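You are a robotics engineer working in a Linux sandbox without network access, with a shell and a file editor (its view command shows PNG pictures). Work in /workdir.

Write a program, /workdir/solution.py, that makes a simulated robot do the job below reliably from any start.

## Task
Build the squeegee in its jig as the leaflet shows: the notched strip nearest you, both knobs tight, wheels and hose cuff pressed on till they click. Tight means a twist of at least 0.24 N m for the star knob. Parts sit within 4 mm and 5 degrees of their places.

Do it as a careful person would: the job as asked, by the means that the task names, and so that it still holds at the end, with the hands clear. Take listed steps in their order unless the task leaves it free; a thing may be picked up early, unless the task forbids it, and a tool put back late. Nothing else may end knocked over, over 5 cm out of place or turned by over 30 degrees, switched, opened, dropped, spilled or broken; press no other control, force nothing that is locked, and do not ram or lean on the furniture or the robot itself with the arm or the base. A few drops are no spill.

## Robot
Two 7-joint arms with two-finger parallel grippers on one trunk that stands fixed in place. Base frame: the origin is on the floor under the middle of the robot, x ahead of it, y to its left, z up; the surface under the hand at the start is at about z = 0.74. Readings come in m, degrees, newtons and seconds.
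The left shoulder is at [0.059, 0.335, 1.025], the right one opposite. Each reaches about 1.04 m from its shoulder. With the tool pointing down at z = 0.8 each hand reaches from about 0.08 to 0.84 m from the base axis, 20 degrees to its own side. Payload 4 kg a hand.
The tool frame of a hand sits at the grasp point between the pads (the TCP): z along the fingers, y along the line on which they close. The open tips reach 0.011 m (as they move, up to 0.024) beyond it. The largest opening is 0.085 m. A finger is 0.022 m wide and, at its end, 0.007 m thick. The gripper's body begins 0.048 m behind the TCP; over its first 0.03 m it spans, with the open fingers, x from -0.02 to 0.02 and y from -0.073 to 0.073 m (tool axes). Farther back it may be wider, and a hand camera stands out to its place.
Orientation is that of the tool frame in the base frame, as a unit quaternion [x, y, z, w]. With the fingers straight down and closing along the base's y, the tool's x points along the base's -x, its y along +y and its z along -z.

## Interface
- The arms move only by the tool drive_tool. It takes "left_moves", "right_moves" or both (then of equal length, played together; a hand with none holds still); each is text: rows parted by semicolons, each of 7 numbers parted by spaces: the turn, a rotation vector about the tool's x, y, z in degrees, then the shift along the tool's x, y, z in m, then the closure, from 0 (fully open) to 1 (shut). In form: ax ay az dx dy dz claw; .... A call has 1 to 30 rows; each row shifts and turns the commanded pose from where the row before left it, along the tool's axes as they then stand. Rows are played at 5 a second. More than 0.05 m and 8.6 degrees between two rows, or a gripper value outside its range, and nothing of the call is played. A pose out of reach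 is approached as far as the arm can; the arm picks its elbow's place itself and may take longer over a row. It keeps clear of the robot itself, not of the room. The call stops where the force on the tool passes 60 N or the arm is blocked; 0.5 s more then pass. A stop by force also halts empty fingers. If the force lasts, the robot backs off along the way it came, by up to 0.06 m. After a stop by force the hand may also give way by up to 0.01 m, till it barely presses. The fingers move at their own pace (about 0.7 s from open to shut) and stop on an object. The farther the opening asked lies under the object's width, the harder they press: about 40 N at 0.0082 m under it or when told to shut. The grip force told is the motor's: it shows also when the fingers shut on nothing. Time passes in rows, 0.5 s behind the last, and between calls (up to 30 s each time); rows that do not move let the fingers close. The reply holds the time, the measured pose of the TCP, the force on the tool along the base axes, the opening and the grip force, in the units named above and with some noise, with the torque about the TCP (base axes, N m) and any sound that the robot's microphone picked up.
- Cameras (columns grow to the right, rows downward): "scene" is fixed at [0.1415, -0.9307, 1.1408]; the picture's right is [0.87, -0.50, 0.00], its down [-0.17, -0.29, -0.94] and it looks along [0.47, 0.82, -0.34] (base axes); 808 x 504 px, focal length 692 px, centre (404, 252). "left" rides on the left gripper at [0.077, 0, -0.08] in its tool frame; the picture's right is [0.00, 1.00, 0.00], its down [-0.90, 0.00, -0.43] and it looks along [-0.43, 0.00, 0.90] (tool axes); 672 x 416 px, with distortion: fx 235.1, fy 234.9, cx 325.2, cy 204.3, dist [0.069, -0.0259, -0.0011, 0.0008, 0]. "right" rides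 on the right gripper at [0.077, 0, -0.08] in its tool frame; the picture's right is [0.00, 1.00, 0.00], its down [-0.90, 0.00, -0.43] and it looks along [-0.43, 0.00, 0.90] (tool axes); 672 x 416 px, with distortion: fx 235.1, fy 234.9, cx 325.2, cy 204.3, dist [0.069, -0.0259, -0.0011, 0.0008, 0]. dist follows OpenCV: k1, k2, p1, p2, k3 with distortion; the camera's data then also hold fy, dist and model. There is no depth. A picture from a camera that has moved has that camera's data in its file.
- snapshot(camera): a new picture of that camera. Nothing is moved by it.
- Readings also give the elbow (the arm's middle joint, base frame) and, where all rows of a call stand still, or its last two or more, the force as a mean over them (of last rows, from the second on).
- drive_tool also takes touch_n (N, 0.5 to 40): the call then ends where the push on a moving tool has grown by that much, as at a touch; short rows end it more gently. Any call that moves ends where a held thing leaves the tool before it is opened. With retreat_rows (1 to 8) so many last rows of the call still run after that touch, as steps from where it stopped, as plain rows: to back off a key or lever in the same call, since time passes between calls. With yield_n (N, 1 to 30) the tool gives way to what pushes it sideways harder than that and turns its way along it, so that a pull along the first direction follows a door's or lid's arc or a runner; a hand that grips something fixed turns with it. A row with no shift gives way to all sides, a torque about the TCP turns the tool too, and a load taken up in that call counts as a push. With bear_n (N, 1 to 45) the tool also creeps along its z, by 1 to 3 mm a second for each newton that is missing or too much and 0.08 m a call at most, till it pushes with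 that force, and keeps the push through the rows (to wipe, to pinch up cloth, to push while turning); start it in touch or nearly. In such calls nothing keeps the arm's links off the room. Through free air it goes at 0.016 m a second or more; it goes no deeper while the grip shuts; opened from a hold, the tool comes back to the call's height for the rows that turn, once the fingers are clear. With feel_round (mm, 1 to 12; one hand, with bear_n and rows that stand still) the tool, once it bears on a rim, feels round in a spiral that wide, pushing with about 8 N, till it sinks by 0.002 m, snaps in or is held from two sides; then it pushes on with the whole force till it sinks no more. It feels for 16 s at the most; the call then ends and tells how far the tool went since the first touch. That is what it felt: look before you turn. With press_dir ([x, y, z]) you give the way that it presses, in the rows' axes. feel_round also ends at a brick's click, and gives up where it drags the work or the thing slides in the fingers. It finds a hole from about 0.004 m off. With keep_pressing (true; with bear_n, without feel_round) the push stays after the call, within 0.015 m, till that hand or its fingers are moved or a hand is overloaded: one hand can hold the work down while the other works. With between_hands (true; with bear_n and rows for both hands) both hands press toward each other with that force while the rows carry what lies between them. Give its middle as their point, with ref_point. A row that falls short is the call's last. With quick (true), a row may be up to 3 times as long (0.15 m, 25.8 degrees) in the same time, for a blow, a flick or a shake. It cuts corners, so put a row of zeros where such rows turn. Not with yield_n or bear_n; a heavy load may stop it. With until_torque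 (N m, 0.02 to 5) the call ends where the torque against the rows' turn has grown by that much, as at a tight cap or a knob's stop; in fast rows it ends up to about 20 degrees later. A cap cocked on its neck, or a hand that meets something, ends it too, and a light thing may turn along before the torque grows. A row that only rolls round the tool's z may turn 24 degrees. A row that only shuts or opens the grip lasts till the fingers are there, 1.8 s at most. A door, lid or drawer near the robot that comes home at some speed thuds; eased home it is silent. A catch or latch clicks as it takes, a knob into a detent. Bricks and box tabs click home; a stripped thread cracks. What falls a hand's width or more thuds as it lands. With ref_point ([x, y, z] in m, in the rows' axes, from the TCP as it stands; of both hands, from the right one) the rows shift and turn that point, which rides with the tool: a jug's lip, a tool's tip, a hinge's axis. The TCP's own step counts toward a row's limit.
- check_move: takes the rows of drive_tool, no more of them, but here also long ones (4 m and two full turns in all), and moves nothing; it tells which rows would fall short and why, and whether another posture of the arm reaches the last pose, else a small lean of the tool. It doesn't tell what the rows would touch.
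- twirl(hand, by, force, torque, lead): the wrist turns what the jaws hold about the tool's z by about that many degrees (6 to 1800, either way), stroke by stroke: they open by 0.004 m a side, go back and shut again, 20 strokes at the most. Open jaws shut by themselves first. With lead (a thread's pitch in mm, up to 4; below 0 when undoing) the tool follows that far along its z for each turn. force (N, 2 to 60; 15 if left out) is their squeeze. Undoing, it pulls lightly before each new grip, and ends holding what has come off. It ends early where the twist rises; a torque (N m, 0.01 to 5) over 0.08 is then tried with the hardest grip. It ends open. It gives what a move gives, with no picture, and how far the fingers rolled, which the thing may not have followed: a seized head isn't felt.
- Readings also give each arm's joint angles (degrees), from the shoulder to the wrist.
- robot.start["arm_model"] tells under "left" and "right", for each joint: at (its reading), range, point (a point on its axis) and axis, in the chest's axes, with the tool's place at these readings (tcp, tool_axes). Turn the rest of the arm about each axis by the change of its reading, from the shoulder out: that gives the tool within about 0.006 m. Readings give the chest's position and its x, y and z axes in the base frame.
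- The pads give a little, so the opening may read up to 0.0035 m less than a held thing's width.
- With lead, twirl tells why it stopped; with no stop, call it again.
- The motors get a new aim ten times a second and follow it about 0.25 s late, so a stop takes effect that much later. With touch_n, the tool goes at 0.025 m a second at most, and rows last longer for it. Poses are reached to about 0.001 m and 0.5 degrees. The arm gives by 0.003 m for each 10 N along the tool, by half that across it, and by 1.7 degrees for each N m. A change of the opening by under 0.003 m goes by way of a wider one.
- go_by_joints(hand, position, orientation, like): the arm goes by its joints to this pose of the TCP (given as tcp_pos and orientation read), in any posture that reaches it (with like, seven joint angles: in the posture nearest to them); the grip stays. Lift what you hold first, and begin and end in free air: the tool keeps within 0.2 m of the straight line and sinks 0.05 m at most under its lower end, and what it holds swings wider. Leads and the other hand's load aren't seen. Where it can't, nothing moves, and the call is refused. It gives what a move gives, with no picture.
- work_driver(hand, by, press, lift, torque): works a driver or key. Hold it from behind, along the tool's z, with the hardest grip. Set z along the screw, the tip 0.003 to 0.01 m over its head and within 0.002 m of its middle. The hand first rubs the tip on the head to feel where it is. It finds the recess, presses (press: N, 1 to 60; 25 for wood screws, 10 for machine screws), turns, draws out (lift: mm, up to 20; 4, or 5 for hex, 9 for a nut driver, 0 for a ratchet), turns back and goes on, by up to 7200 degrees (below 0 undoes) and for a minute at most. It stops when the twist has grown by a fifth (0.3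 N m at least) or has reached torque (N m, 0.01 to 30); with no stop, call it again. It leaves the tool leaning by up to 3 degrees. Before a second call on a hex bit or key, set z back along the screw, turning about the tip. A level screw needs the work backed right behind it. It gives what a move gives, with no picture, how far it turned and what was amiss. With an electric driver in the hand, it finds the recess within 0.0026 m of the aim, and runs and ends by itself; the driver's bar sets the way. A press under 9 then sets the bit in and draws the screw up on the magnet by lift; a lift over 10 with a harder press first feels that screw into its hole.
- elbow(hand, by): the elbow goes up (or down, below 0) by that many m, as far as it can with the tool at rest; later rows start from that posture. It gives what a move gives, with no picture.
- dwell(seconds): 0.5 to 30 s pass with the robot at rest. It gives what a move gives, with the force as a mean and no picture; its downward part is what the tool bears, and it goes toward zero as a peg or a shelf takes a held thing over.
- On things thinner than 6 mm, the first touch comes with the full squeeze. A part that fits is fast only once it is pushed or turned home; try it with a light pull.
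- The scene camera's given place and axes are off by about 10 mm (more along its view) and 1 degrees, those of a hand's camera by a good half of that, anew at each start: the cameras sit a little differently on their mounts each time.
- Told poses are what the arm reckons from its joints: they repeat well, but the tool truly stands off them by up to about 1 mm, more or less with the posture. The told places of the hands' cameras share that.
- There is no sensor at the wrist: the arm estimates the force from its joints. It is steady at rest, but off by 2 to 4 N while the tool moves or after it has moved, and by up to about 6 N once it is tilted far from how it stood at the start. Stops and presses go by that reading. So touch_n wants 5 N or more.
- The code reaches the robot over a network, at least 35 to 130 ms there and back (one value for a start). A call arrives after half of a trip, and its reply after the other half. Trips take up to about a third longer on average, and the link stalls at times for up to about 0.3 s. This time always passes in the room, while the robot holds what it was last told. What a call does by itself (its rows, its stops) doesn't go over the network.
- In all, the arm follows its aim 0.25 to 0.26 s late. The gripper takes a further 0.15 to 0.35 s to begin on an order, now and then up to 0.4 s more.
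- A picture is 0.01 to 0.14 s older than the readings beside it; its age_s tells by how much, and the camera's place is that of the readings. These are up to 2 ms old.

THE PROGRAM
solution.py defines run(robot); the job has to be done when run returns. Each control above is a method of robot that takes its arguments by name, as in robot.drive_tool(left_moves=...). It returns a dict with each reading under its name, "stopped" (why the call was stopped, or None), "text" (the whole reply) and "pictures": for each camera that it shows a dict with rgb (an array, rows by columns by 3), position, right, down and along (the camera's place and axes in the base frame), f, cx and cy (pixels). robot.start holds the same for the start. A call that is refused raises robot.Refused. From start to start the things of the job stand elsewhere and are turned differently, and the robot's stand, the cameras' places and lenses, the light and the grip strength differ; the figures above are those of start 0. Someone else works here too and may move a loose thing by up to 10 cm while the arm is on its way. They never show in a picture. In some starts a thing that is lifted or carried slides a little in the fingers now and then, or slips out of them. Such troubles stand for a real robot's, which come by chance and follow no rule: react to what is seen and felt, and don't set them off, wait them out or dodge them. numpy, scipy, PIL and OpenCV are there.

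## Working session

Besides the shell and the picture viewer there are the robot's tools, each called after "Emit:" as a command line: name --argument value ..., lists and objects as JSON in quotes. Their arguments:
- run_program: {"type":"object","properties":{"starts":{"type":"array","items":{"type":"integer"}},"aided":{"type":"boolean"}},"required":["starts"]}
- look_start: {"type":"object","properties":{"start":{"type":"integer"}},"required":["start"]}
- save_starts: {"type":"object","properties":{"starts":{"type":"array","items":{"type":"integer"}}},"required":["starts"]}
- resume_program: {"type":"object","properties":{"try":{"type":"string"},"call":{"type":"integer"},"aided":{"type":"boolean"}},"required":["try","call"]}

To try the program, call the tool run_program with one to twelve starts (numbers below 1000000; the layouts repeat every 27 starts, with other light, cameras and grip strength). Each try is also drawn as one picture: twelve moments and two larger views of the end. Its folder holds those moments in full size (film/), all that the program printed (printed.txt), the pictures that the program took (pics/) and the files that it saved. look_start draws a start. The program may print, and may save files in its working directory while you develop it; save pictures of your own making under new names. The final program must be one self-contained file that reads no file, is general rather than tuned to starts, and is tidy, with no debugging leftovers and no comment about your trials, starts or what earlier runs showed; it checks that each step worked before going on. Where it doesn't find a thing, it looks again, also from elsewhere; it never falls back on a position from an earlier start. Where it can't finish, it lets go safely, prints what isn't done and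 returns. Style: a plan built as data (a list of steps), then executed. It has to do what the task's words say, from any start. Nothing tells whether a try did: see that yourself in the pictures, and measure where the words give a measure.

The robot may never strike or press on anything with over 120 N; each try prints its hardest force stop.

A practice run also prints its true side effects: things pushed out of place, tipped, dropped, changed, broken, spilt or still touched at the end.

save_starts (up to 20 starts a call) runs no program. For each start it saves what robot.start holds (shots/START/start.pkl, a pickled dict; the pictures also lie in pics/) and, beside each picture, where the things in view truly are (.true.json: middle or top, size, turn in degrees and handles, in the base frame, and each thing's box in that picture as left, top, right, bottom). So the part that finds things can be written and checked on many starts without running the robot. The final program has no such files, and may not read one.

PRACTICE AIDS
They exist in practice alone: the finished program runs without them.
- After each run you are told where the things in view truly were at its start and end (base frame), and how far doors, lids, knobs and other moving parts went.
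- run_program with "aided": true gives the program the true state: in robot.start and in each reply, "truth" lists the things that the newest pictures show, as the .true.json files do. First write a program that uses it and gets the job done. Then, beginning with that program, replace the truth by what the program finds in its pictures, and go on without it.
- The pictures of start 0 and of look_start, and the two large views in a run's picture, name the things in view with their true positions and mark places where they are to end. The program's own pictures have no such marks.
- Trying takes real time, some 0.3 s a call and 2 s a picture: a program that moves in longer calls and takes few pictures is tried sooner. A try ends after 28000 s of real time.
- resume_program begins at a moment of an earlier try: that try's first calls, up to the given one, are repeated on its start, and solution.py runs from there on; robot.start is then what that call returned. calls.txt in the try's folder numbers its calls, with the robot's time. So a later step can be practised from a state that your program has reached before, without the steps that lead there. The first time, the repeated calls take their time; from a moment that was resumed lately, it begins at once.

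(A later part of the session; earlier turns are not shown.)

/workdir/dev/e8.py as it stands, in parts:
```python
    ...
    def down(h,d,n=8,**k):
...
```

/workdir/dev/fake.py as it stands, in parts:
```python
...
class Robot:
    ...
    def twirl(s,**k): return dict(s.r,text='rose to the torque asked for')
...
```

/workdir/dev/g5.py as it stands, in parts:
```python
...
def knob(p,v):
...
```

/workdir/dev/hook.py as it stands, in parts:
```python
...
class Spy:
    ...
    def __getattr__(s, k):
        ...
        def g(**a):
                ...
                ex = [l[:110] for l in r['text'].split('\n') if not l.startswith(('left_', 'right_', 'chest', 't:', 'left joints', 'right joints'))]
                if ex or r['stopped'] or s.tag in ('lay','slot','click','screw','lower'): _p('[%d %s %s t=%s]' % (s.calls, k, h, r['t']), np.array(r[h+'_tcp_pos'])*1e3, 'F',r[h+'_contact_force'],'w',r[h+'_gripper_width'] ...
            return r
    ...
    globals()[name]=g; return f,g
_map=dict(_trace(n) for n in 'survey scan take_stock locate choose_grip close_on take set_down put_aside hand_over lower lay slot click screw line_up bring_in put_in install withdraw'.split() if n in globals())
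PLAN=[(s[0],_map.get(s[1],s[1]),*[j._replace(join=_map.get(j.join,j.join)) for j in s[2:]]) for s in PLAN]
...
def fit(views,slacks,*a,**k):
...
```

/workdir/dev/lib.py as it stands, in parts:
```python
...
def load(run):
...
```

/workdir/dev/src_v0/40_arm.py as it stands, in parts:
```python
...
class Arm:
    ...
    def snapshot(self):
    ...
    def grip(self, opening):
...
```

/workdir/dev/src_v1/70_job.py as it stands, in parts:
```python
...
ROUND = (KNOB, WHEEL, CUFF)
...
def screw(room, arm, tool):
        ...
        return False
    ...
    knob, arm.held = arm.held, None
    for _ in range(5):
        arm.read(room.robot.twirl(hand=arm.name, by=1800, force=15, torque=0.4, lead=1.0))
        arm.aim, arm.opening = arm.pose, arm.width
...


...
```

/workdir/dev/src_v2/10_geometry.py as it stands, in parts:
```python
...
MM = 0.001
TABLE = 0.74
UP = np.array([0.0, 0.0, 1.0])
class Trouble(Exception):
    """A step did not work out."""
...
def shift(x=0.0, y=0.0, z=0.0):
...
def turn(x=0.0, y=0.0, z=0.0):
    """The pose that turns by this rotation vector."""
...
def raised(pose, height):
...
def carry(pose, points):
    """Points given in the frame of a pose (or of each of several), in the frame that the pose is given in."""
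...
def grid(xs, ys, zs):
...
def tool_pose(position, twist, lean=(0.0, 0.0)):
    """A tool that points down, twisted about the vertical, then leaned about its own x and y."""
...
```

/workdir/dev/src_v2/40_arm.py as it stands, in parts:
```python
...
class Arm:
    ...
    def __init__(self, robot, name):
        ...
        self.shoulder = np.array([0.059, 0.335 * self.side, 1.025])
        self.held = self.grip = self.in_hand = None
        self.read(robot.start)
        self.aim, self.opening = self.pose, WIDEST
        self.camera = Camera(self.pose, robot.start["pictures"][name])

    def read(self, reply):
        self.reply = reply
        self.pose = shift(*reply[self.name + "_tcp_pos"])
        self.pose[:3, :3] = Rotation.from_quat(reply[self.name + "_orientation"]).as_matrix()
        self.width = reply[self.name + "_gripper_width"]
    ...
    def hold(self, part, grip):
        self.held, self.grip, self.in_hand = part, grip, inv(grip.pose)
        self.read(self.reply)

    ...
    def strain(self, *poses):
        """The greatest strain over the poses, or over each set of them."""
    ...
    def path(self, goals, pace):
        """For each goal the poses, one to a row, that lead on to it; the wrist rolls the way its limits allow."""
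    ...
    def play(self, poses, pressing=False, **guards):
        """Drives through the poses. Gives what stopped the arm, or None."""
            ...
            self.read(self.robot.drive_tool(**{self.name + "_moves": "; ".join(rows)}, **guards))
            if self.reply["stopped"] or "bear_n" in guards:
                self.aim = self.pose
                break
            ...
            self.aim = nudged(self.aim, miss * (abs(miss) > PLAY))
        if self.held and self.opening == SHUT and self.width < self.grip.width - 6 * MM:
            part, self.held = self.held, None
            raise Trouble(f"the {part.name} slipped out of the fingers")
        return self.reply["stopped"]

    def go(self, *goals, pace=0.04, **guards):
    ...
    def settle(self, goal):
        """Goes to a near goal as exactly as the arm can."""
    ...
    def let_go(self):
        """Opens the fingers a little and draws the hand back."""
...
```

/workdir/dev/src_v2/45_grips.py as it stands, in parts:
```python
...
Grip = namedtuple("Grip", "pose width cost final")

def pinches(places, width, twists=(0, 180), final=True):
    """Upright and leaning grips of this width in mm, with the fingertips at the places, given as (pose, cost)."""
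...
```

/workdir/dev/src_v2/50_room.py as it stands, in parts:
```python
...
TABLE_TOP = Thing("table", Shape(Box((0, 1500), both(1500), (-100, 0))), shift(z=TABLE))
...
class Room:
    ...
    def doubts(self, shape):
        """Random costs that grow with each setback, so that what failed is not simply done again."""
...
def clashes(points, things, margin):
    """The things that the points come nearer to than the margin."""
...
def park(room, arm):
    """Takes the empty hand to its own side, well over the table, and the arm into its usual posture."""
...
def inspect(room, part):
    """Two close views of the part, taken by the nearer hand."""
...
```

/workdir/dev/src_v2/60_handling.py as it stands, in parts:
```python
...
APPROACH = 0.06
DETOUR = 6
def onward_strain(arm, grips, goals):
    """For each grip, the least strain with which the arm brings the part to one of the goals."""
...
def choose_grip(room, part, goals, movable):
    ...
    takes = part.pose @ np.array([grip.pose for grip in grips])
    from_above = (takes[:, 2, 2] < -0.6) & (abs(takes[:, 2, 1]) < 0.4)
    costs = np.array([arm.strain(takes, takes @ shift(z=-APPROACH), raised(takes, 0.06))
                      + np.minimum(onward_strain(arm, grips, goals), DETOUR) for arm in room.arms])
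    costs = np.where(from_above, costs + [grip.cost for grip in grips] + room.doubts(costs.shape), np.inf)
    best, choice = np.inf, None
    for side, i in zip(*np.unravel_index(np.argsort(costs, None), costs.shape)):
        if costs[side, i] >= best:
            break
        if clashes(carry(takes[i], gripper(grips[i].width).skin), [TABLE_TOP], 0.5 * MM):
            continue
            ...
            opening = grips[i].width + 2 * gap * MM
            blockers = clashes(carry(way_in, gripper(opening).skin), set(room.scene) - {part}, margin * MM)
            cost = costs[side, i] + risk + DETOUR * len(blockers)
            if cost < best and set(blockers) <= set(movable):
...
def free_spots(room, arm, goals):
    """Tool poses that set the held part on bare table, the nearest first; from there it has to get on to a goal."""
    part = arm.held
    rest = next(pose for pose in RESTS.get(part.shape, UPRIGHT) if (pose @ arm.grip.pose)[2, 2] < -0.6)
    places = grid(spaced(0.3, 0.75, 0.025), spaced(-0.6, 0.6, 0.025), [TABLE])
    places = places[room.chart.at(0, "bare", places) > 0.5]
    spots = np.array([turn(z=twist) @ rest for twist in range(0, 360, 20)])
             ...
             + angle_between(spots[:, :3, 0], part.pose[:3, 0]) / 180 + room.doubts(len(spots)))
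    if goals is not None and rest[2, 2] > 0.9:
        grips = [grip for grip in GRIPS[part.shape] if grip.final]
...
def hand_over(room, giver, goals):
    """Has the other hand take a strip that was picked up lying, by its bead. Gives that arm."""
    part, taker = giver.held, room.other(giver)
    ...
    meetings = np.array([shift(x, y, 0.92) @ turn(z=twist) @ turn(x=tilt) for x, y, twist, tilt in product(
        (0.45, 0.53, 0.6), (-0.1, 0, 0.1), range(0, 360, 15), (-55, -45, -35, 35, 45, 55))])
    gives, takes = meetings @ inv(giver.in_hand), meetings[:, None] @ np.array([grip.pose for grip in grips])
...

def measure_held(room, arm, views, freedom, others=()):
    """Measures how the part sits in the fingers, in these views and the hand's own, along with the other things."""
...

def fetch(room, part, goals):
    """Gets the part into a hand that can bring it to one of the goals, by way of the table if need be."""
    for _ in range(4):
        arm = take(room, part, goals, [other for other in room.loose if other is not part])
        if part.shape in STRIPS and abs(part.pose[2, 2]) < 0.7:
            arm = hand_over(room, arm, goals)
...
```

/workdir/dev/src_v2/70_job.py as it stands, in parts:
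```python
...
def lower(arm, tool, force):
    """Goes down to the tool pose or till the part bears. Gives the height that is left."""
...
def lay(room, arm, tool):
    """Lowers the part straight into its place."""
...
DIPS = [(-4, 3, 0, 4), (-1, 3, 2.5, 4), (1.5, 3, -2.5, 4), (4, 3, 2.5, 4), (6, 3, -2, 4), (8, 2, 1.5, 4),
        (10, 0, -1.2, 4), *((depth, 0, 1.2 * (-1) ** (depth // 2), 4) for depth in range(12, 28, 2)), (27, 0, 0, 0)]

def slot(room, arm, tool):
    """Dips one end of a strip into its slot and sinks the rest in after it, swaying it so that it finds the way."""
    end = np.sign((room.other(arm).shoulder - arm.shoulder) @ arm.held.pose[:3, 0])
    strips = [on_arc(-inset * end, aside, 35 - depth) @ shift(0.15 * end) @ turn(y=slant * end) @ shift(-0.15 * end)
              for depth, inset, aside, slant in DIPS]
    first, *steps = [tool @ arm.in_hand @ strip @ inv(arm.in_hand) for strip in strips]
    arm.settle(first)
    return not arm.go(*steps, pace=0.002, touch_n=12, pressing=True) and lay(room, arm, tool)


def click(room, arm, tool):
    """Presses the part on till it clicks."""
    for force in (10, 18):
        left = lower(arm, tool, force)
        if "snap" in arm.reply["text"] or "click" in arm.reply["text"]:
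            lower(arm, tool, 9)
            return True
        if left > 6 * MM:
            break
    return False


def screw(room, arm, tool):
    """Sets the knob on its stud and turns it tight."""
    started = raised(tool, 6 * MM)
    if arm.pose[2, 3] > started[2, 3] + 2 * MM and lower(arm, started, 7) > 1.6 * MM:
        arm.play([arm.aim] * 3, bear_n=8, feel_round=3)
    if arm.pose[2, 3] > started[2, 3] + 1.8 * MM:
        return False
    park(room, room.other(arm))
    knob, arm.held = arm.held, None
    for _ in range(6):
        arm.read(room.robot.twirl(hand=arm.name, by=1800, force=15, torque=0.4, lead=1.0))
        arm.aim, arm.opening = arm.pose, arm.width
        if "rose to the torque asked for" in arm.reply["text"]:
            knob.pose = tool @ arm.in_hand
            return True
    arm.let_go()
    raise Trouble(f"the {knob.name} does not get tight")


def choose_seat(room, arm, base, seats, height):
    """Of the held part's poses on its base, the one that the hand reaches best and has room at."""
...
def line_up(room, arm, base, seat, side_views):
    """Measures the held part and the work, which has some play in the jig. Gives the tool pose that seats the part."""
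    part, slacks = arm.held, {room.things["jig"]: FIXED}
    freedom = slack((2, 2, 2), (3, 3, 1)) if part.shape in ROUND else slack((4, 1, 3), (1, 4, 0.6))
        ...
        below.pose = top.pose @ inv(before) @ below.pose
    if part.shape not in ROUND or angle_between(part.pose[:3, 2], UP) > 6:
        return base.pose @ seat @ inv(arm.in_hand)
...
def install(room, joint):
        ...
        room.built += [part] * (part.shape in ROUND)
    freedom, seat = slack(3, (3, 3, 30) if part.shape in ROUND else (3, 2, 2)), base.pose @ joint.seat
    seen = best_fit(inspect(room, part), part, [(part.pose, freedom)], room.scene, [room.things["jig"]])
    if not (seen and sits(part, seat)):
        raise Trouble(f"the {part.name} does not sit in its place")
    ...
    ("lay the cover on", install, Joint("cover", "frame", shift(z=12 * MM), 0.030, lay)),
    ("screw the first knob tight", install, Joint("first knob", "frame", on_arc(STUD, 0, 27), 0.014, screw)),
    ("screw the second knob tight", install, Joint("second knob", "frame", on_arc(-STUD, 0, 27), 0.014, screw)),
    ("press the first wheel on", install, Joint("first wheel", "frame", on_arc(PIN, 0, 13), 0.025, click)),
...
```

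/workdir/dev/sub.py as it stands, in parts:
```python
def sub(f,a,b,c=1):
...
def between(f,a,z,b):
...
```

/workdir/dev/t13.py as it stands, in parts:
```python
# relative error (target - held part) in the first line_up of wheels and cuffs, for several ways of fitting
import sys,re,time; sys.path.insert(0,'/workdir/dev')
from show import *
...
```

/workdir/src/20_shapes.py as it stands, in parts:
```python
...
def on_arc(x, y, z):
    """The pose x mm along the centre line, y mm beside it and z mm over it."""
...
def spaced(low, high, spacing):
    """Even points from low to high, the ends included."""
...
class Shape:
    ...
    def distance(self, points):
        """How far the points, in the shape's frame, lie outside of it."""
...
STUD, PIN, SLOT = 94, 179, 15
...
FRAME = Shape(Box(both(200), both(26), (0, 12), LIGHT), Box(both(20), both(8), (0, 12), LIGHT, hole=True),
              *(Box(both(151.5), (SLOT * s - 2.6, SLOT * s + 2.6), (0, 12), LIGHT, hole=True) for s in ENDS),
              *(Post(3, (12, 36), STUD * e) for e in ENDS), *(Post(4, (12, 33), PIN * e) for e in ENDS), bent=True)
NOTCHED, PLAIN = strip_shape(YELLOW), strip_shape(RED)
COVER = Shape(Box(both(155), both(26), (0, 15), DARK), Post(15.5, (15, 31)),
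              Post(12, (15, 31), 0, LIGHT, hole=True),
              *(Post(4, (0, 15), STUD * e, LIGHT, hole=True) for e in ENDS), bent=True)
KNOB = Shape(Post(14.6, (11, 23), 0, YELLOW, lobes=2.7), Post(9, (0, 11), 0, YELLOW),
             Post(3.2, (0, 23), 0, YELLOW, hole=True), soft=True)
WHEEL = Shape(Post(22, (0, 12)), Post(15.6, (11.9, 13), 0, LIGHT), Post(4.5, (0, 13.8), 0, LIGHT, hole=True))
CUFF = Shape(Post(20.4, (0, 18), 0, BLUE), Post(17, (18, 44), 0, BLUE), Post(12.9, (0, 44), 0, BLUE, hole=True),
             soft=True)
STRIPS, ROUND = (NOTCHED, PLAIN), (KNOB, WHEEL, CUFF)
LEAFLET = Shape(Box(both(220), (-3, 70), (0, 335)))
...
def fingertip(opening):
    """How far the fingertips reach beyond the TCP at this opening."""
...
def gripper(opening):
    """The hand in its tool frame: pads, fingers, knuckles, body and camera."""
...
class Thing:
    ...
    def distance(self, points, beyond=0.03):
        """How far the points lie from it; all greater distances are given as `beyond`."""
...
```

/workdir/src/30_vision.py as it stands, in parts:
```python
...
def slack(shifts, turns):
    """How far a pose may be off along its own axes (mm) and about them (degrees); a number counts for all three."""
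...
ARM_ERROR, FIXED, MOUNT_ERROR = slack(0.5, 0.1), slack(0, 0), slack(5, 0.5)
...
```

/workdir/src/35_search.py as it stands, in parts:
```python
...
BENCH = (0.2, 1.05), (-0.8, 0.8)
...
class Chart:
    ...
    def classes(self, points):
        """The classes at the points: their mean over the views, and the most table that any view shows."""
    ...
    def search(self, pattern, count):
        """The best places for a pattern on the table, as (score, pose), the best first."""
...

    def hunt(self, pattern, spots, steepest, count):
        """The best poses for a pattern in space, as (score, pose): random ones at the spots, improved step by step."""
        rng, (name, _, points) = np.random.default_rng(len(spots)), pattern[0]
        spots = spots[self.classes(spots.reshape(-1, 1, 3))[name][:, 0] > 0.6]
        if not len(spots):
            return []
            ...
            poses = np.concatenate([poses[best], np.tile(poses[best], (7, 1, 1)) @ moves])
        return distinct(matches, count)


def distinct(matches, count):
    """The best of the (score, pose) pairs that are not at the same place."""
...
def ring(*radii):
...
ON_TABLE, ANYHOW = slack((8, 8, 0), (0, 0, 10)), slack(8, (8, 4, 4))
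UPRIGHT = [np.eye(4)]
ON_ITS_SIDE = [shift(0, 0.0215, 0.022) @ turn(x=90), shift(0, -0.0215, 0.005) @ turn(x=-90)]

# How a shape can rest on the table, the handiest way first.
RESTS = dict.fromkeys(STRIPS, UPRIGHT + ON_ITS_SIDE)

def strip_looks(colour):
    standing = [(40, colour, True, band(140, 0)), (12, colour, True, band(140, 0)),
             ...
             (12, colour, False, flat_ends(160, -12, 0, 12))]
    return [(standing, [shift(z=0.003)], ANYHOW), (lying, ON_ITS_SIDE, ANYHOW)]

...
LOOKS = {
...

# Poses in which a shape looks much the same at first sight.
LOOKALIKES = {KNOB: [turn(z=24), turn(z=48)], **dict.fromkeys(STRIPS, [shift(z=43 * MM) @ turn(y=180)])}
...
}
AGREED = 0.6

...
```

```bash
cd /workdir; cat > /tmp/e.py <<'EOF'
import sys; sys.path.insert(0,'/workdir/dev')
from sub import *
# ---- search
between('35_search.py','# How a shape can rest on the table','def strip_looks','\n')
sub('35_search.py','''# Poses in which a shape looks much''','''
def in_space(pattern):
    return [(name, wanted, points + height * MM * UP) for height, name, wanted, points in pattern]


def all_over(shape, colour):
    return [(colour, True, np.random.default_rng(0).permutation(shape.skin)[:70])]


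# How each part may look after a fall: a pattern in space, and how far it may be tilted.
FALLEN = {FRAME: (in_space(LOOKS[FRAME][0][0]), 50), COVER: (in_space(LOOKS[COVER][0][0]), 50),
          WHEEL: (in_space([(13, "light", True, ring(8, 12)), (12, "dark", True, ring(18.5))]), 90),
          NOTCHED: (all_over(NOTCHED, "yellow"), 180), PLAIN: (all_over(PLAIN, "red"), 180),
          KNOB: (all_over(KNOB, "yellow"), 180), CUFF: (all_over(CUFF, "blue"), 180)}

# Poses in which a shape looks much''')
between('35_search.py','AGREED = 0.6','','''AGREED, CERTAIN = 0.55, 0.88


def best_fit(views, thing, guesses, scene, least=AGREED, others=()):
    """Fits the thing from each guess (pose, slack) and its lookalikes, along with the other things, which stay put.

    The thing takes the best pose if that agrees well enough with the views. Gives that agreement, or else 0.
    """
    best = least, thing.pose
    for (pose, freedom), alike in product(guesses, UPRIGHT + LOOKALIKES.get(thing.shape, [])):
        thing.pose = pose @ alike
        if thing.pose[2, 2] > 0.8 or pose[2, 2] < 0.8:
            nearest = sorted(views, key=lambda view: norm(view.pose[:3, 3] - pose[:3, 3]))[:8]
            agreement = fit(nearest, {thing: freedom, **dict.fromkeys(others, FIXED)}, scene, (6, 4, 2, 1.5))[thing]
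            best = max(best, (agreement, thing.pose), key=lambda result: result[0])
            for view in nearest:
                view.error = np.zeros(6)
    agreement, thing.pose = best
    return agreement * (agreement > least)


def find(thing, chart, scene, last_seen):
    """Looks for the thing all over the table and where it was last seen, though not where others like it are.

    Unless it is found for certain, it may have fallen, and is also looked for in any pose and on top of other things.
    """
    def vacant(pose):
        return all(other.distance(carry(pose, [0.012 * UP]))[0] > 0.008 for other in scene
                   if other.shape in (thing.shape, LEAFLET))

    matches = [(score, pose, poses, freedom) for pattern, poses, freedom in LOOKS[thing.shape]
               for score, pose in chart.search(pattern, 5) if vacant(pose)]
    guesses = [(pose @ within, freedom) for score, pose, poses, freedom in matches for within in poses
               if score > 0.75 * max(score for score, *_ in matches)]
    agreement = (best_fit(chart.views, thing, guesses, scene)
                 or best_fit(chart.views, thing, [(pose, ANYHOW) for pose in last_seen if vacant(pose)], scene))
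    if agreement < CERTAIN:
        spots = grid(*(spaced(*span, 0.012) for span in (*BENCH, (TABLE + 0.006, TABLE + 0.09))))
        if last_seen and thing.shape not in ROUND:
            spots = spots[norm(spots - last_seen[0][:3, 3], axis=1) < 0.25]
        for other in scene:
            spots = spots[other.distance(spots) > (0.012 if other.shape in (NOTCHED, LEAFLET) else 0.003)]
        guesses = [(pose, slack(5, 8)) for _, pose in chart.hunt(*FALLEN[thing.shape], spots) if vacant(pose)]
        best_fit(chart.views, thing, guesses[:6], scene, max(agreement + 0.05, AGREED + 0.1))
''')
sub('35_search.py','def hunt(self, pattern, spots, steepest, count):','def hunt(self, pattern, steepest, spots):')
sub('35_search.py','return distinct(matches, count)\n\n\ndef distinct','return distinct(matches, len(matches))\n\n\ndef distinct')
sub('35_search.py','''        spots = spots[self.classes(spots.reshape(-1, 1, 3))[name][:, 0] > 0.6]
''','''        spots = np.vstack([part[self.classes(part)[name] > 0.6] for part in np.array_split(spots, 8)])
''')
# ---- arm
sub('40_arm.py','''            if self.reply["stopped"] or "bear_n" in guards:
''','''            stopped = "out of reach" if "out of reach" in self.reply["text"] else self.reply["stopped"]
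            if stopped or "bear_n" in guards:
''')
sub('40_arm.py','''        return self.reply["stopped"]
''','''        return stopped
''')
sub('40_arm.py','self.width < self.grip.width - 6 * MM','self.width < max(self.grip.width - 6 * MM, MM)')
sub('40_arm.py','''        self.reply = reply
''','''        self.reply = reply
        self.clicked |= "snap" in reply["text"] or "click" in reply["text"]
''')
sub('40_arm.py','''        self.held = self.grip = self.in_hand = None
''','''        self.held = self.grip = self.in_hand = None
        self.clicked = False
''')
sub('40_arm.py','''        self.held, self.grip, self.in_hand = part, grip, inv(grip.pose)
''','''        self.held, self.grip, self.in_hand, self.clicked = part, grip, inv(grip.pose), False
''')
# ---- grips
between('45_grips.py','def pinches','','''def pinches(places, width, twists=(0, 180), leans=(0, 12, 24, 36), final=True):
    """Upright and leaning grips of this width in mm, with the fingertips at the places, given as (pose, cost)."""
    grips = []
    for (place, cost), twist, lean in product(places, twists, sorted({*leans, *np.negative(leans)})):
        toward_corner = 11 * MM * np.clip(lean / 45, -1, 1)
        rise = (11 * MM - abs(toward_corner)) * np.sin(np.radians(abs(lean)))
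        pose = place @ tool_pose(rise * UP, twist, (0, lean)) @ shift(toward_corner, 0, -fingertip(width * MM))
        grips.append(Grip(pose, width * MM, cost + abs(lean) / 10, final and lean == 0))
    return grips


ALL_ROUND, STEEP, OVER = range(0, 360, 20), (36, 54), turn(y=180)
LOBES = [turn(z=72 * lobe) for lobe in range(5)]
STRIP_GRIPS = (
    pinches([(on_arc(x, 0, 35.8), abs(x) / 16) for x in (0, -30, 30, -60, 60)], 9.1)
    + pinches([(on_arc(x, 0, 28), abs(x) / 40) for x in (0, -40, 40, -80, 80)], 9.1, final=False)
    + pinches([(on_arc(x * e, 0, 21.5) @ turn(x=90 * side) @ shift(z=-depth * MM), abs(x - 65) / 20 + 4 / depth)
               for x in (45, 65, 85, 105) for e in ENDS for side in ENDS for depth in (2, 4, 8)], 43, final=False)
    + pinches([(on_arc(x, 0, 20) @ OVER, 0) for x in (-60, 60)], 3.4, final=False))
GRIPS = {
    FRAME: pinches([(on_arc(x, 0, 2), abs(x) / 5) for x in (0, -20, 20)], 52.4),
    COVER: pinches([(on_arc(x, 0, 2.5), abs(x) / 10) for x in (0, -25, 25)], 52.4),
    NOTCHED: STRIP_GRIPS,
    PLAIN: STRIP_GRIPS,
    KNOB: (pinches([(lobe @ shift(1.55 * MM, 0, 9 * MM), 0) for lobe in LOBES], 31.5, (90, 270))
           + pinches([(lobe @ place, 0) for lobe in LOBES for place in (
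               shift(5.3 * MM, 0, 9 * MM), shift(5.3 * MM, 0, 20.8 * MM) @ OVER)], 33, leans=STEEP)),
    WHEEL: pinches([(shift(z=2.2 * MM), 0)], 44.1, ALL_ROUND, (0, 12, 24, *STEEP)),
    CUFF: (pinches([(shift(z=24 * MM), 0)], 32.9, ALL_ROUND)
           + pinches([(shift(z=3 * MM), 0), (shift(z=15 * MM) @ OVER, 0)], 40.8, ALL_ROUND, STEEP)),
}

# How a part can be set down on the table besides upright.
ON_ITS_SIDE = {**dict.fromkeys(STRIPS, LYING), KNOB: [shift(z=14.4 * MM) @ turn(y=-90) @ lobe for lobe in LOBES],
               CUFF: [shift(z=20.4 * MM) @ turn(y=90) @ turn(z=twist) for twist in ALL_ROUND]}


def rest_with(shape, grip):
    """The pose in which this grip can set the part down, upright if possible, and how much is then left to do."""
    for i, rest in enumerate(UPRIGHT + ON_ITS_SIDE.get(shape, [])):
        camera_side, closing, fingers = (rest @ grip.pose)[2, :3]
        if camera_side > -0.62 and abs(closing) < 0.15 and fingers < -0.5:
            return rest, min(i, 1)
    return None, 2
''')
sub('35_search.py','ON_ITS_SIDE = [shift(0, 0.0215','LYING = [shift(0, 0.0215')
sub('35_search.py','(lying, ON_ITS_SIDE, ANYHOW)','(lying, LYING, ANYHOW)')
# ---- handling
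between('60_handling.py','    from_above = ','    best, choice','''    costs = np.array([arm.strain(takes, takes @ shift(z=-APPROACH), raised(takes, 0.06))
                      + np.minimum(onward_strain(arm, grips, goals), DETOUR) for arm in room.arms])
    costs += [grip.cost + 2 * DETOUR * rest_with(part.shape, grip)[1] for grip in grips] + room.doubts(costs.shape)
    costs = np.where(takes[:, 2, 2] < -0.45, costs + 4 * abs(takes[:, 2, 1]), np.inf)
''')
between('60_handling.py','        if clashes(carry(takes[i], gripper(grips[i].width)','        way_in','')
sub('60_handling.py','''            blockers = clashes(carry(way_in, gripper(opening).skin), set(room.scene) - {part}, margin * MM)
''','''            if clashes(carry(takes[i], np.vstack([gripper(grips[i].width).skin, gripper(opening).skin])), [TABLE_TOP], 0):
                continue
            blockers = clashes(carry(way_in, gripper(opening).skin), set(room.scene) - {part}, margin * MM)
''')
sub('60_handling.py','''    rest = next(pose for pose in RESTS.get(part.shape, UPRIGHT) if (pose @ arm.grip.pose)[2, 2] < -0.6)
''','''    rest, to_do = rest_with(part.shape, arm.grip)
    if rest is None:
        return
''')
sub('60_handling.py','if goals is not None and rest[2, 2] > 0.9:','if goals is not None and not to_do:')
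sub('60_handling.py','''for _ in range(4):
        arm = take''','''for _ in range(5):
        arm = take''')
sub('60_handling.py','if part.shape in STRIPS and abs(part.pose[2, 2]) < 0.7:','if part.shape in STRIPS and rest_with(part.shape, arm.grip)[1]:')
sub('60_handling.py','''(-55, -45, -35, 35, 45, 55))])''','''(-90, -55, -45, -35, 35, 45, 55, 90))])''')
sub('60_handling.py','a strip that was picked up lying, by its bead','a strip by its bead')
between('60_handling.py','def measure_held','def fetch','''def measure_held(room, arm, views, freedom, base=None):
    """Measures how the part sits in the fingers, in these views and the hand's own, and where its base is."""
    part, views, expected = arm.held, [snapshot(room, arm), *views], arm.held.pose
    slacks = {part: freedom, room.things["jig"]: FIXED}
    for swing in (0, 4, -4, 9, -9, 15, -15, 25, -25):
        part.pose = arm.pose @ shift(z=0.02) @ turn(y=swing) @ shift(z=-0.02) @ arm.in_hand
        if fit(views, slacks, room.scene, (12, 8, 5, 3, 1.5, 1))[part] > AGREED + 0.05:
            if base in room.built:
                fit(views, {**slacks, base: slack((0.5, 0.5, 0), (0, 0, 0.15))}, room.scene, (3, 1.5, 1))
            arm.in_hand = inv(arm.pose) @ part.pose
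            return
    part.pose = expected
    raise Trouble(f"the {part.name} has shifted in the fingers")


''')
# ---- job
between('70_job.py','def slot(','def choose_seat','''def slot(room, arm, tool):
    """Dips one end of a strip into its slot and sinks the rest in after it, swaying it so that it finds the way."""
    def dips(end):
        return [tool @ arm.in_hand @ on_arc(-inset * end, aside, 35 - depth) @ shift(0.15 * end) @ turn(y=slant * end)
                @ shift(-0.15 * end) @ inv(arm.in_hand) for depth, inset, aside, slant in DIPS]

    seen_end = np.sign((room.other(arm).shoulder - arm.shoulder) @ arm.held.pose[:3, 0])
    first, *steps = dips(seen_end if np.isfinite(arm.strain(*dips(seen_end))) else -seen_end)
    arm.settle(first)
    return not arm.go(*steps, pace=0.002, touch_n=12, pressing=True) and lay(room, arm, tool)


def thread(arm, tool, force, leeway):
    """Lowers the part over its pin, and feels for the way if it bears on the tip. Tells whether it is down."""
    if lower(arm, tool, force) > leeway:
        arm.play([arm.aim] * 3, bear_n=force, feel_round=4)
        lower(arm, raised(arm.pose, tool[2, 3] - arm.pose[2, 3]), force)
    return arm.pose[2, 3] - tool[2, 3] < leeway


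def click(room, arm, tool):
    """Presses the part on till it clicks."""
    if thread(arm, tool, 10, 6 * MM):
        arm.play([arm.aim] * 6, bear_n=8 if arm.clicked else 18)
    return arm.clicked and arm.pose[2, 3] - tool[2, 3] < 3 * MM


def screw(room, arm, tool):
    """Sets the knob on its stud and turns it tight."""
    started = raised(tool, 6 * MM)
    if arm.pose[2, 3] > started[2, 3] + 2 * MM and not thread(arm, started, 7, 1.7 * MM):
        return False
    park(room, room.other(arm))
    knob, arm.held = arm.held, None
    for _ in range(6):
        arm.read(room.robot.twirl(hand=arm.name, by=1800, force=15, torque=0.4, lead=1.0))
        arm.aim, arm.opening = arm.pose, arm.width
        if "rose to the torque asked for" in arm.reply["text"]:
            knob.pose = tool @ arm.in_hand
            return True
    arm.let_go()
    raise Trouble(f"the {knob.name} does not get tight")


''')
between('70_job.py','    part, slacks = arm.held, {room.things','    if part.shape not in ROUND or','''    part = arm.held
    freedom = slack((2, 2, 2), (3, 3, 1)) if part.shape in ROUND else slack((4, 1, 3), (1, 4, 0.6))
    measure_held(room, arm, side_views, freedom, base)
''')
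sub('70_job.py','"""Measures the held part and the work, which has some play in the jig. Gives','"""Measures the held part and its base, which has some play in the jig. Gives')
sub('70_job.py','''    freedom, seat = slack(3, (3, 3, 30) if part.shape in ROUND else (3, 2, 2)), base.pose @ joint.seat
    seen = best_fit(inspect(room, part), part, [(part.pose, freedom)], room.scene, [room.things["jig"]])
''','''    freedom, seat = slack(3, (3, 3, 15) if part.shape in ROUND else (3, 2, 2)), base.pose @ joint.seat
    seen = best_fit(inspect(room, part), part, [(part.pose, freedom)], room.scene, 0.45, [room.things["jig"]])
''')
sub('70_job.py','"frame", on_arc(STUD, 0, 27)','"cover", on_arc(STUD, 0, 15)')
sub('70_job.py','"frame", on_arc(-STUD, 0, 27)','"cover", on_arc(-STUD, 0, 15)')
sub('/workdir/dev/hook.py',"lower lay slot click screw line_up","lower lay slot click screw thread line_up")
sub('/workdir/dev/hook.py',"('lay','slot','click','screw','lower')","('lay','slot','click','screw','lower','thread')")
EOF
python3 /tmp/e.py; grep -n "text" shots/0/start.pkl | head -1; python3 - <<'EOF'
import pickle; s=pickle.load(open('/workdir/shots/0/start.pkl','rb')); print('text' in s, [k for k in s][:40]); print(s.get('text','')[:200], 'snap' in s.get('text',''), 'click' in s.get('text',''))
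EOF
sed -n '/^ON_TABLE/,/^def strip_looks/p' src/35_search.py
```

```text
True ['stopped', 'text', 't', 'left_tcp_pos', 'left_orientation', 'left_contact_force', 'left_moment', 'left_gripper_width', 'left_grasp_force', 'left_joint angles', 'left_elbow', 'right_tcp_pos', 'right_orientation', 'right_contact_force', 'right_moment', 'right_gripper_width', 'right_grasp_force', 'right_joint angles', 'right_elbow', 'chest position', 'chest axes', 'pictures', 'arm_model']
t: 0.0
left_tcp_pos: [0.5041, 0.2028, 1.0164]
left_orientation: [0.0, 1.0, 0.0, 0.0]
left_contact_force: [0.0, 0.0, 0.0]
left_moment: [0.0, 0.0, 0.0]
left_gripper_width: 0.0853
left_grasp_force: 0.1
l False False
ON_TABLE, ANYHOW = slack((8, 8, 0), (0, 0, 10)), slack(8, (8, 4, 4))
UPRIGHT = [np.eye(4)]
LYING = [shift(0, 0.0215, 0.022) @ turn(x=90), shift(0, -0.0215, 0.005) @ turn(x=-90)]


def strip_looks(colour):grep: shots/0/start.pkl: binary file matches
```

```bash
cd /workdir && wc -l src/*.py && ls dev runs | head -150
```

```text
   97 src/10_geometry.py
  202 src/20_shapes.py
  193 src/30_vision.py
  262 src/35_search.py
  154 src/40_arm.py
   53 src/45_grips.py
  239 src/50_room.py
  169 src/60_handling.py
  221 src/70_job.py
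 1590 total
dev:
agree.py
base.py
build.sh
c1.py
cams.py
e1.py
e2.py
e3.py
e4.py
e5.py
e6.py
e7.py
e8.py
f1.txt
f2.txt
fake.py
g0.py
g1.pkl
g1.py
g2.py
g3.pkl
g3.py
g4.py
g5.py
h1.py
hook.py
layouts.pkl
layouts.py
lg.sh
lib.py
m.png
m0.png
m1.png
m2.png
mont.py
moves.py
plan_view.py
show.py
src_v0
src_v1
src_v2
sub.py
t.png
t1.py
t10.py
t11.py
t12.py
t13.py
t2.py
t3.pkl
t3.py
t4.pkl
t4.py
t5.pkl
t5.py
t6.py
t7.py
t8.py
t9.py
tab.py
u.png
why.py

runs:
002_start1
004_start1
005_start1
006_start5
007_start5
008_start5
009_start5
010_start5
011_start5
012_start2
013_start10
013_start11
013_start12
013_start14
013_start16
013_start17
013_start19
013_start20
013_start23
013_start25
013_start26
013_start8
014_start0
015_start0
015_start5
016_start1
016_start13
016_start15
016_start18
016_start21
016_start23
016_start3
016_start4
016_start5
016_start6
016_start7
016_start9
017_start10
017_start12
017_start16
017_start19
017_start2
017_start20
017_start22
017_start23
017_start24
017_start26
017_start3
017_start7
018_start25
019_start0
019_start1
019_start11
019_start13
019_start14
019_start23
019_start25
019_start4
019_start5
019_start6
019_start8
019_start9
```

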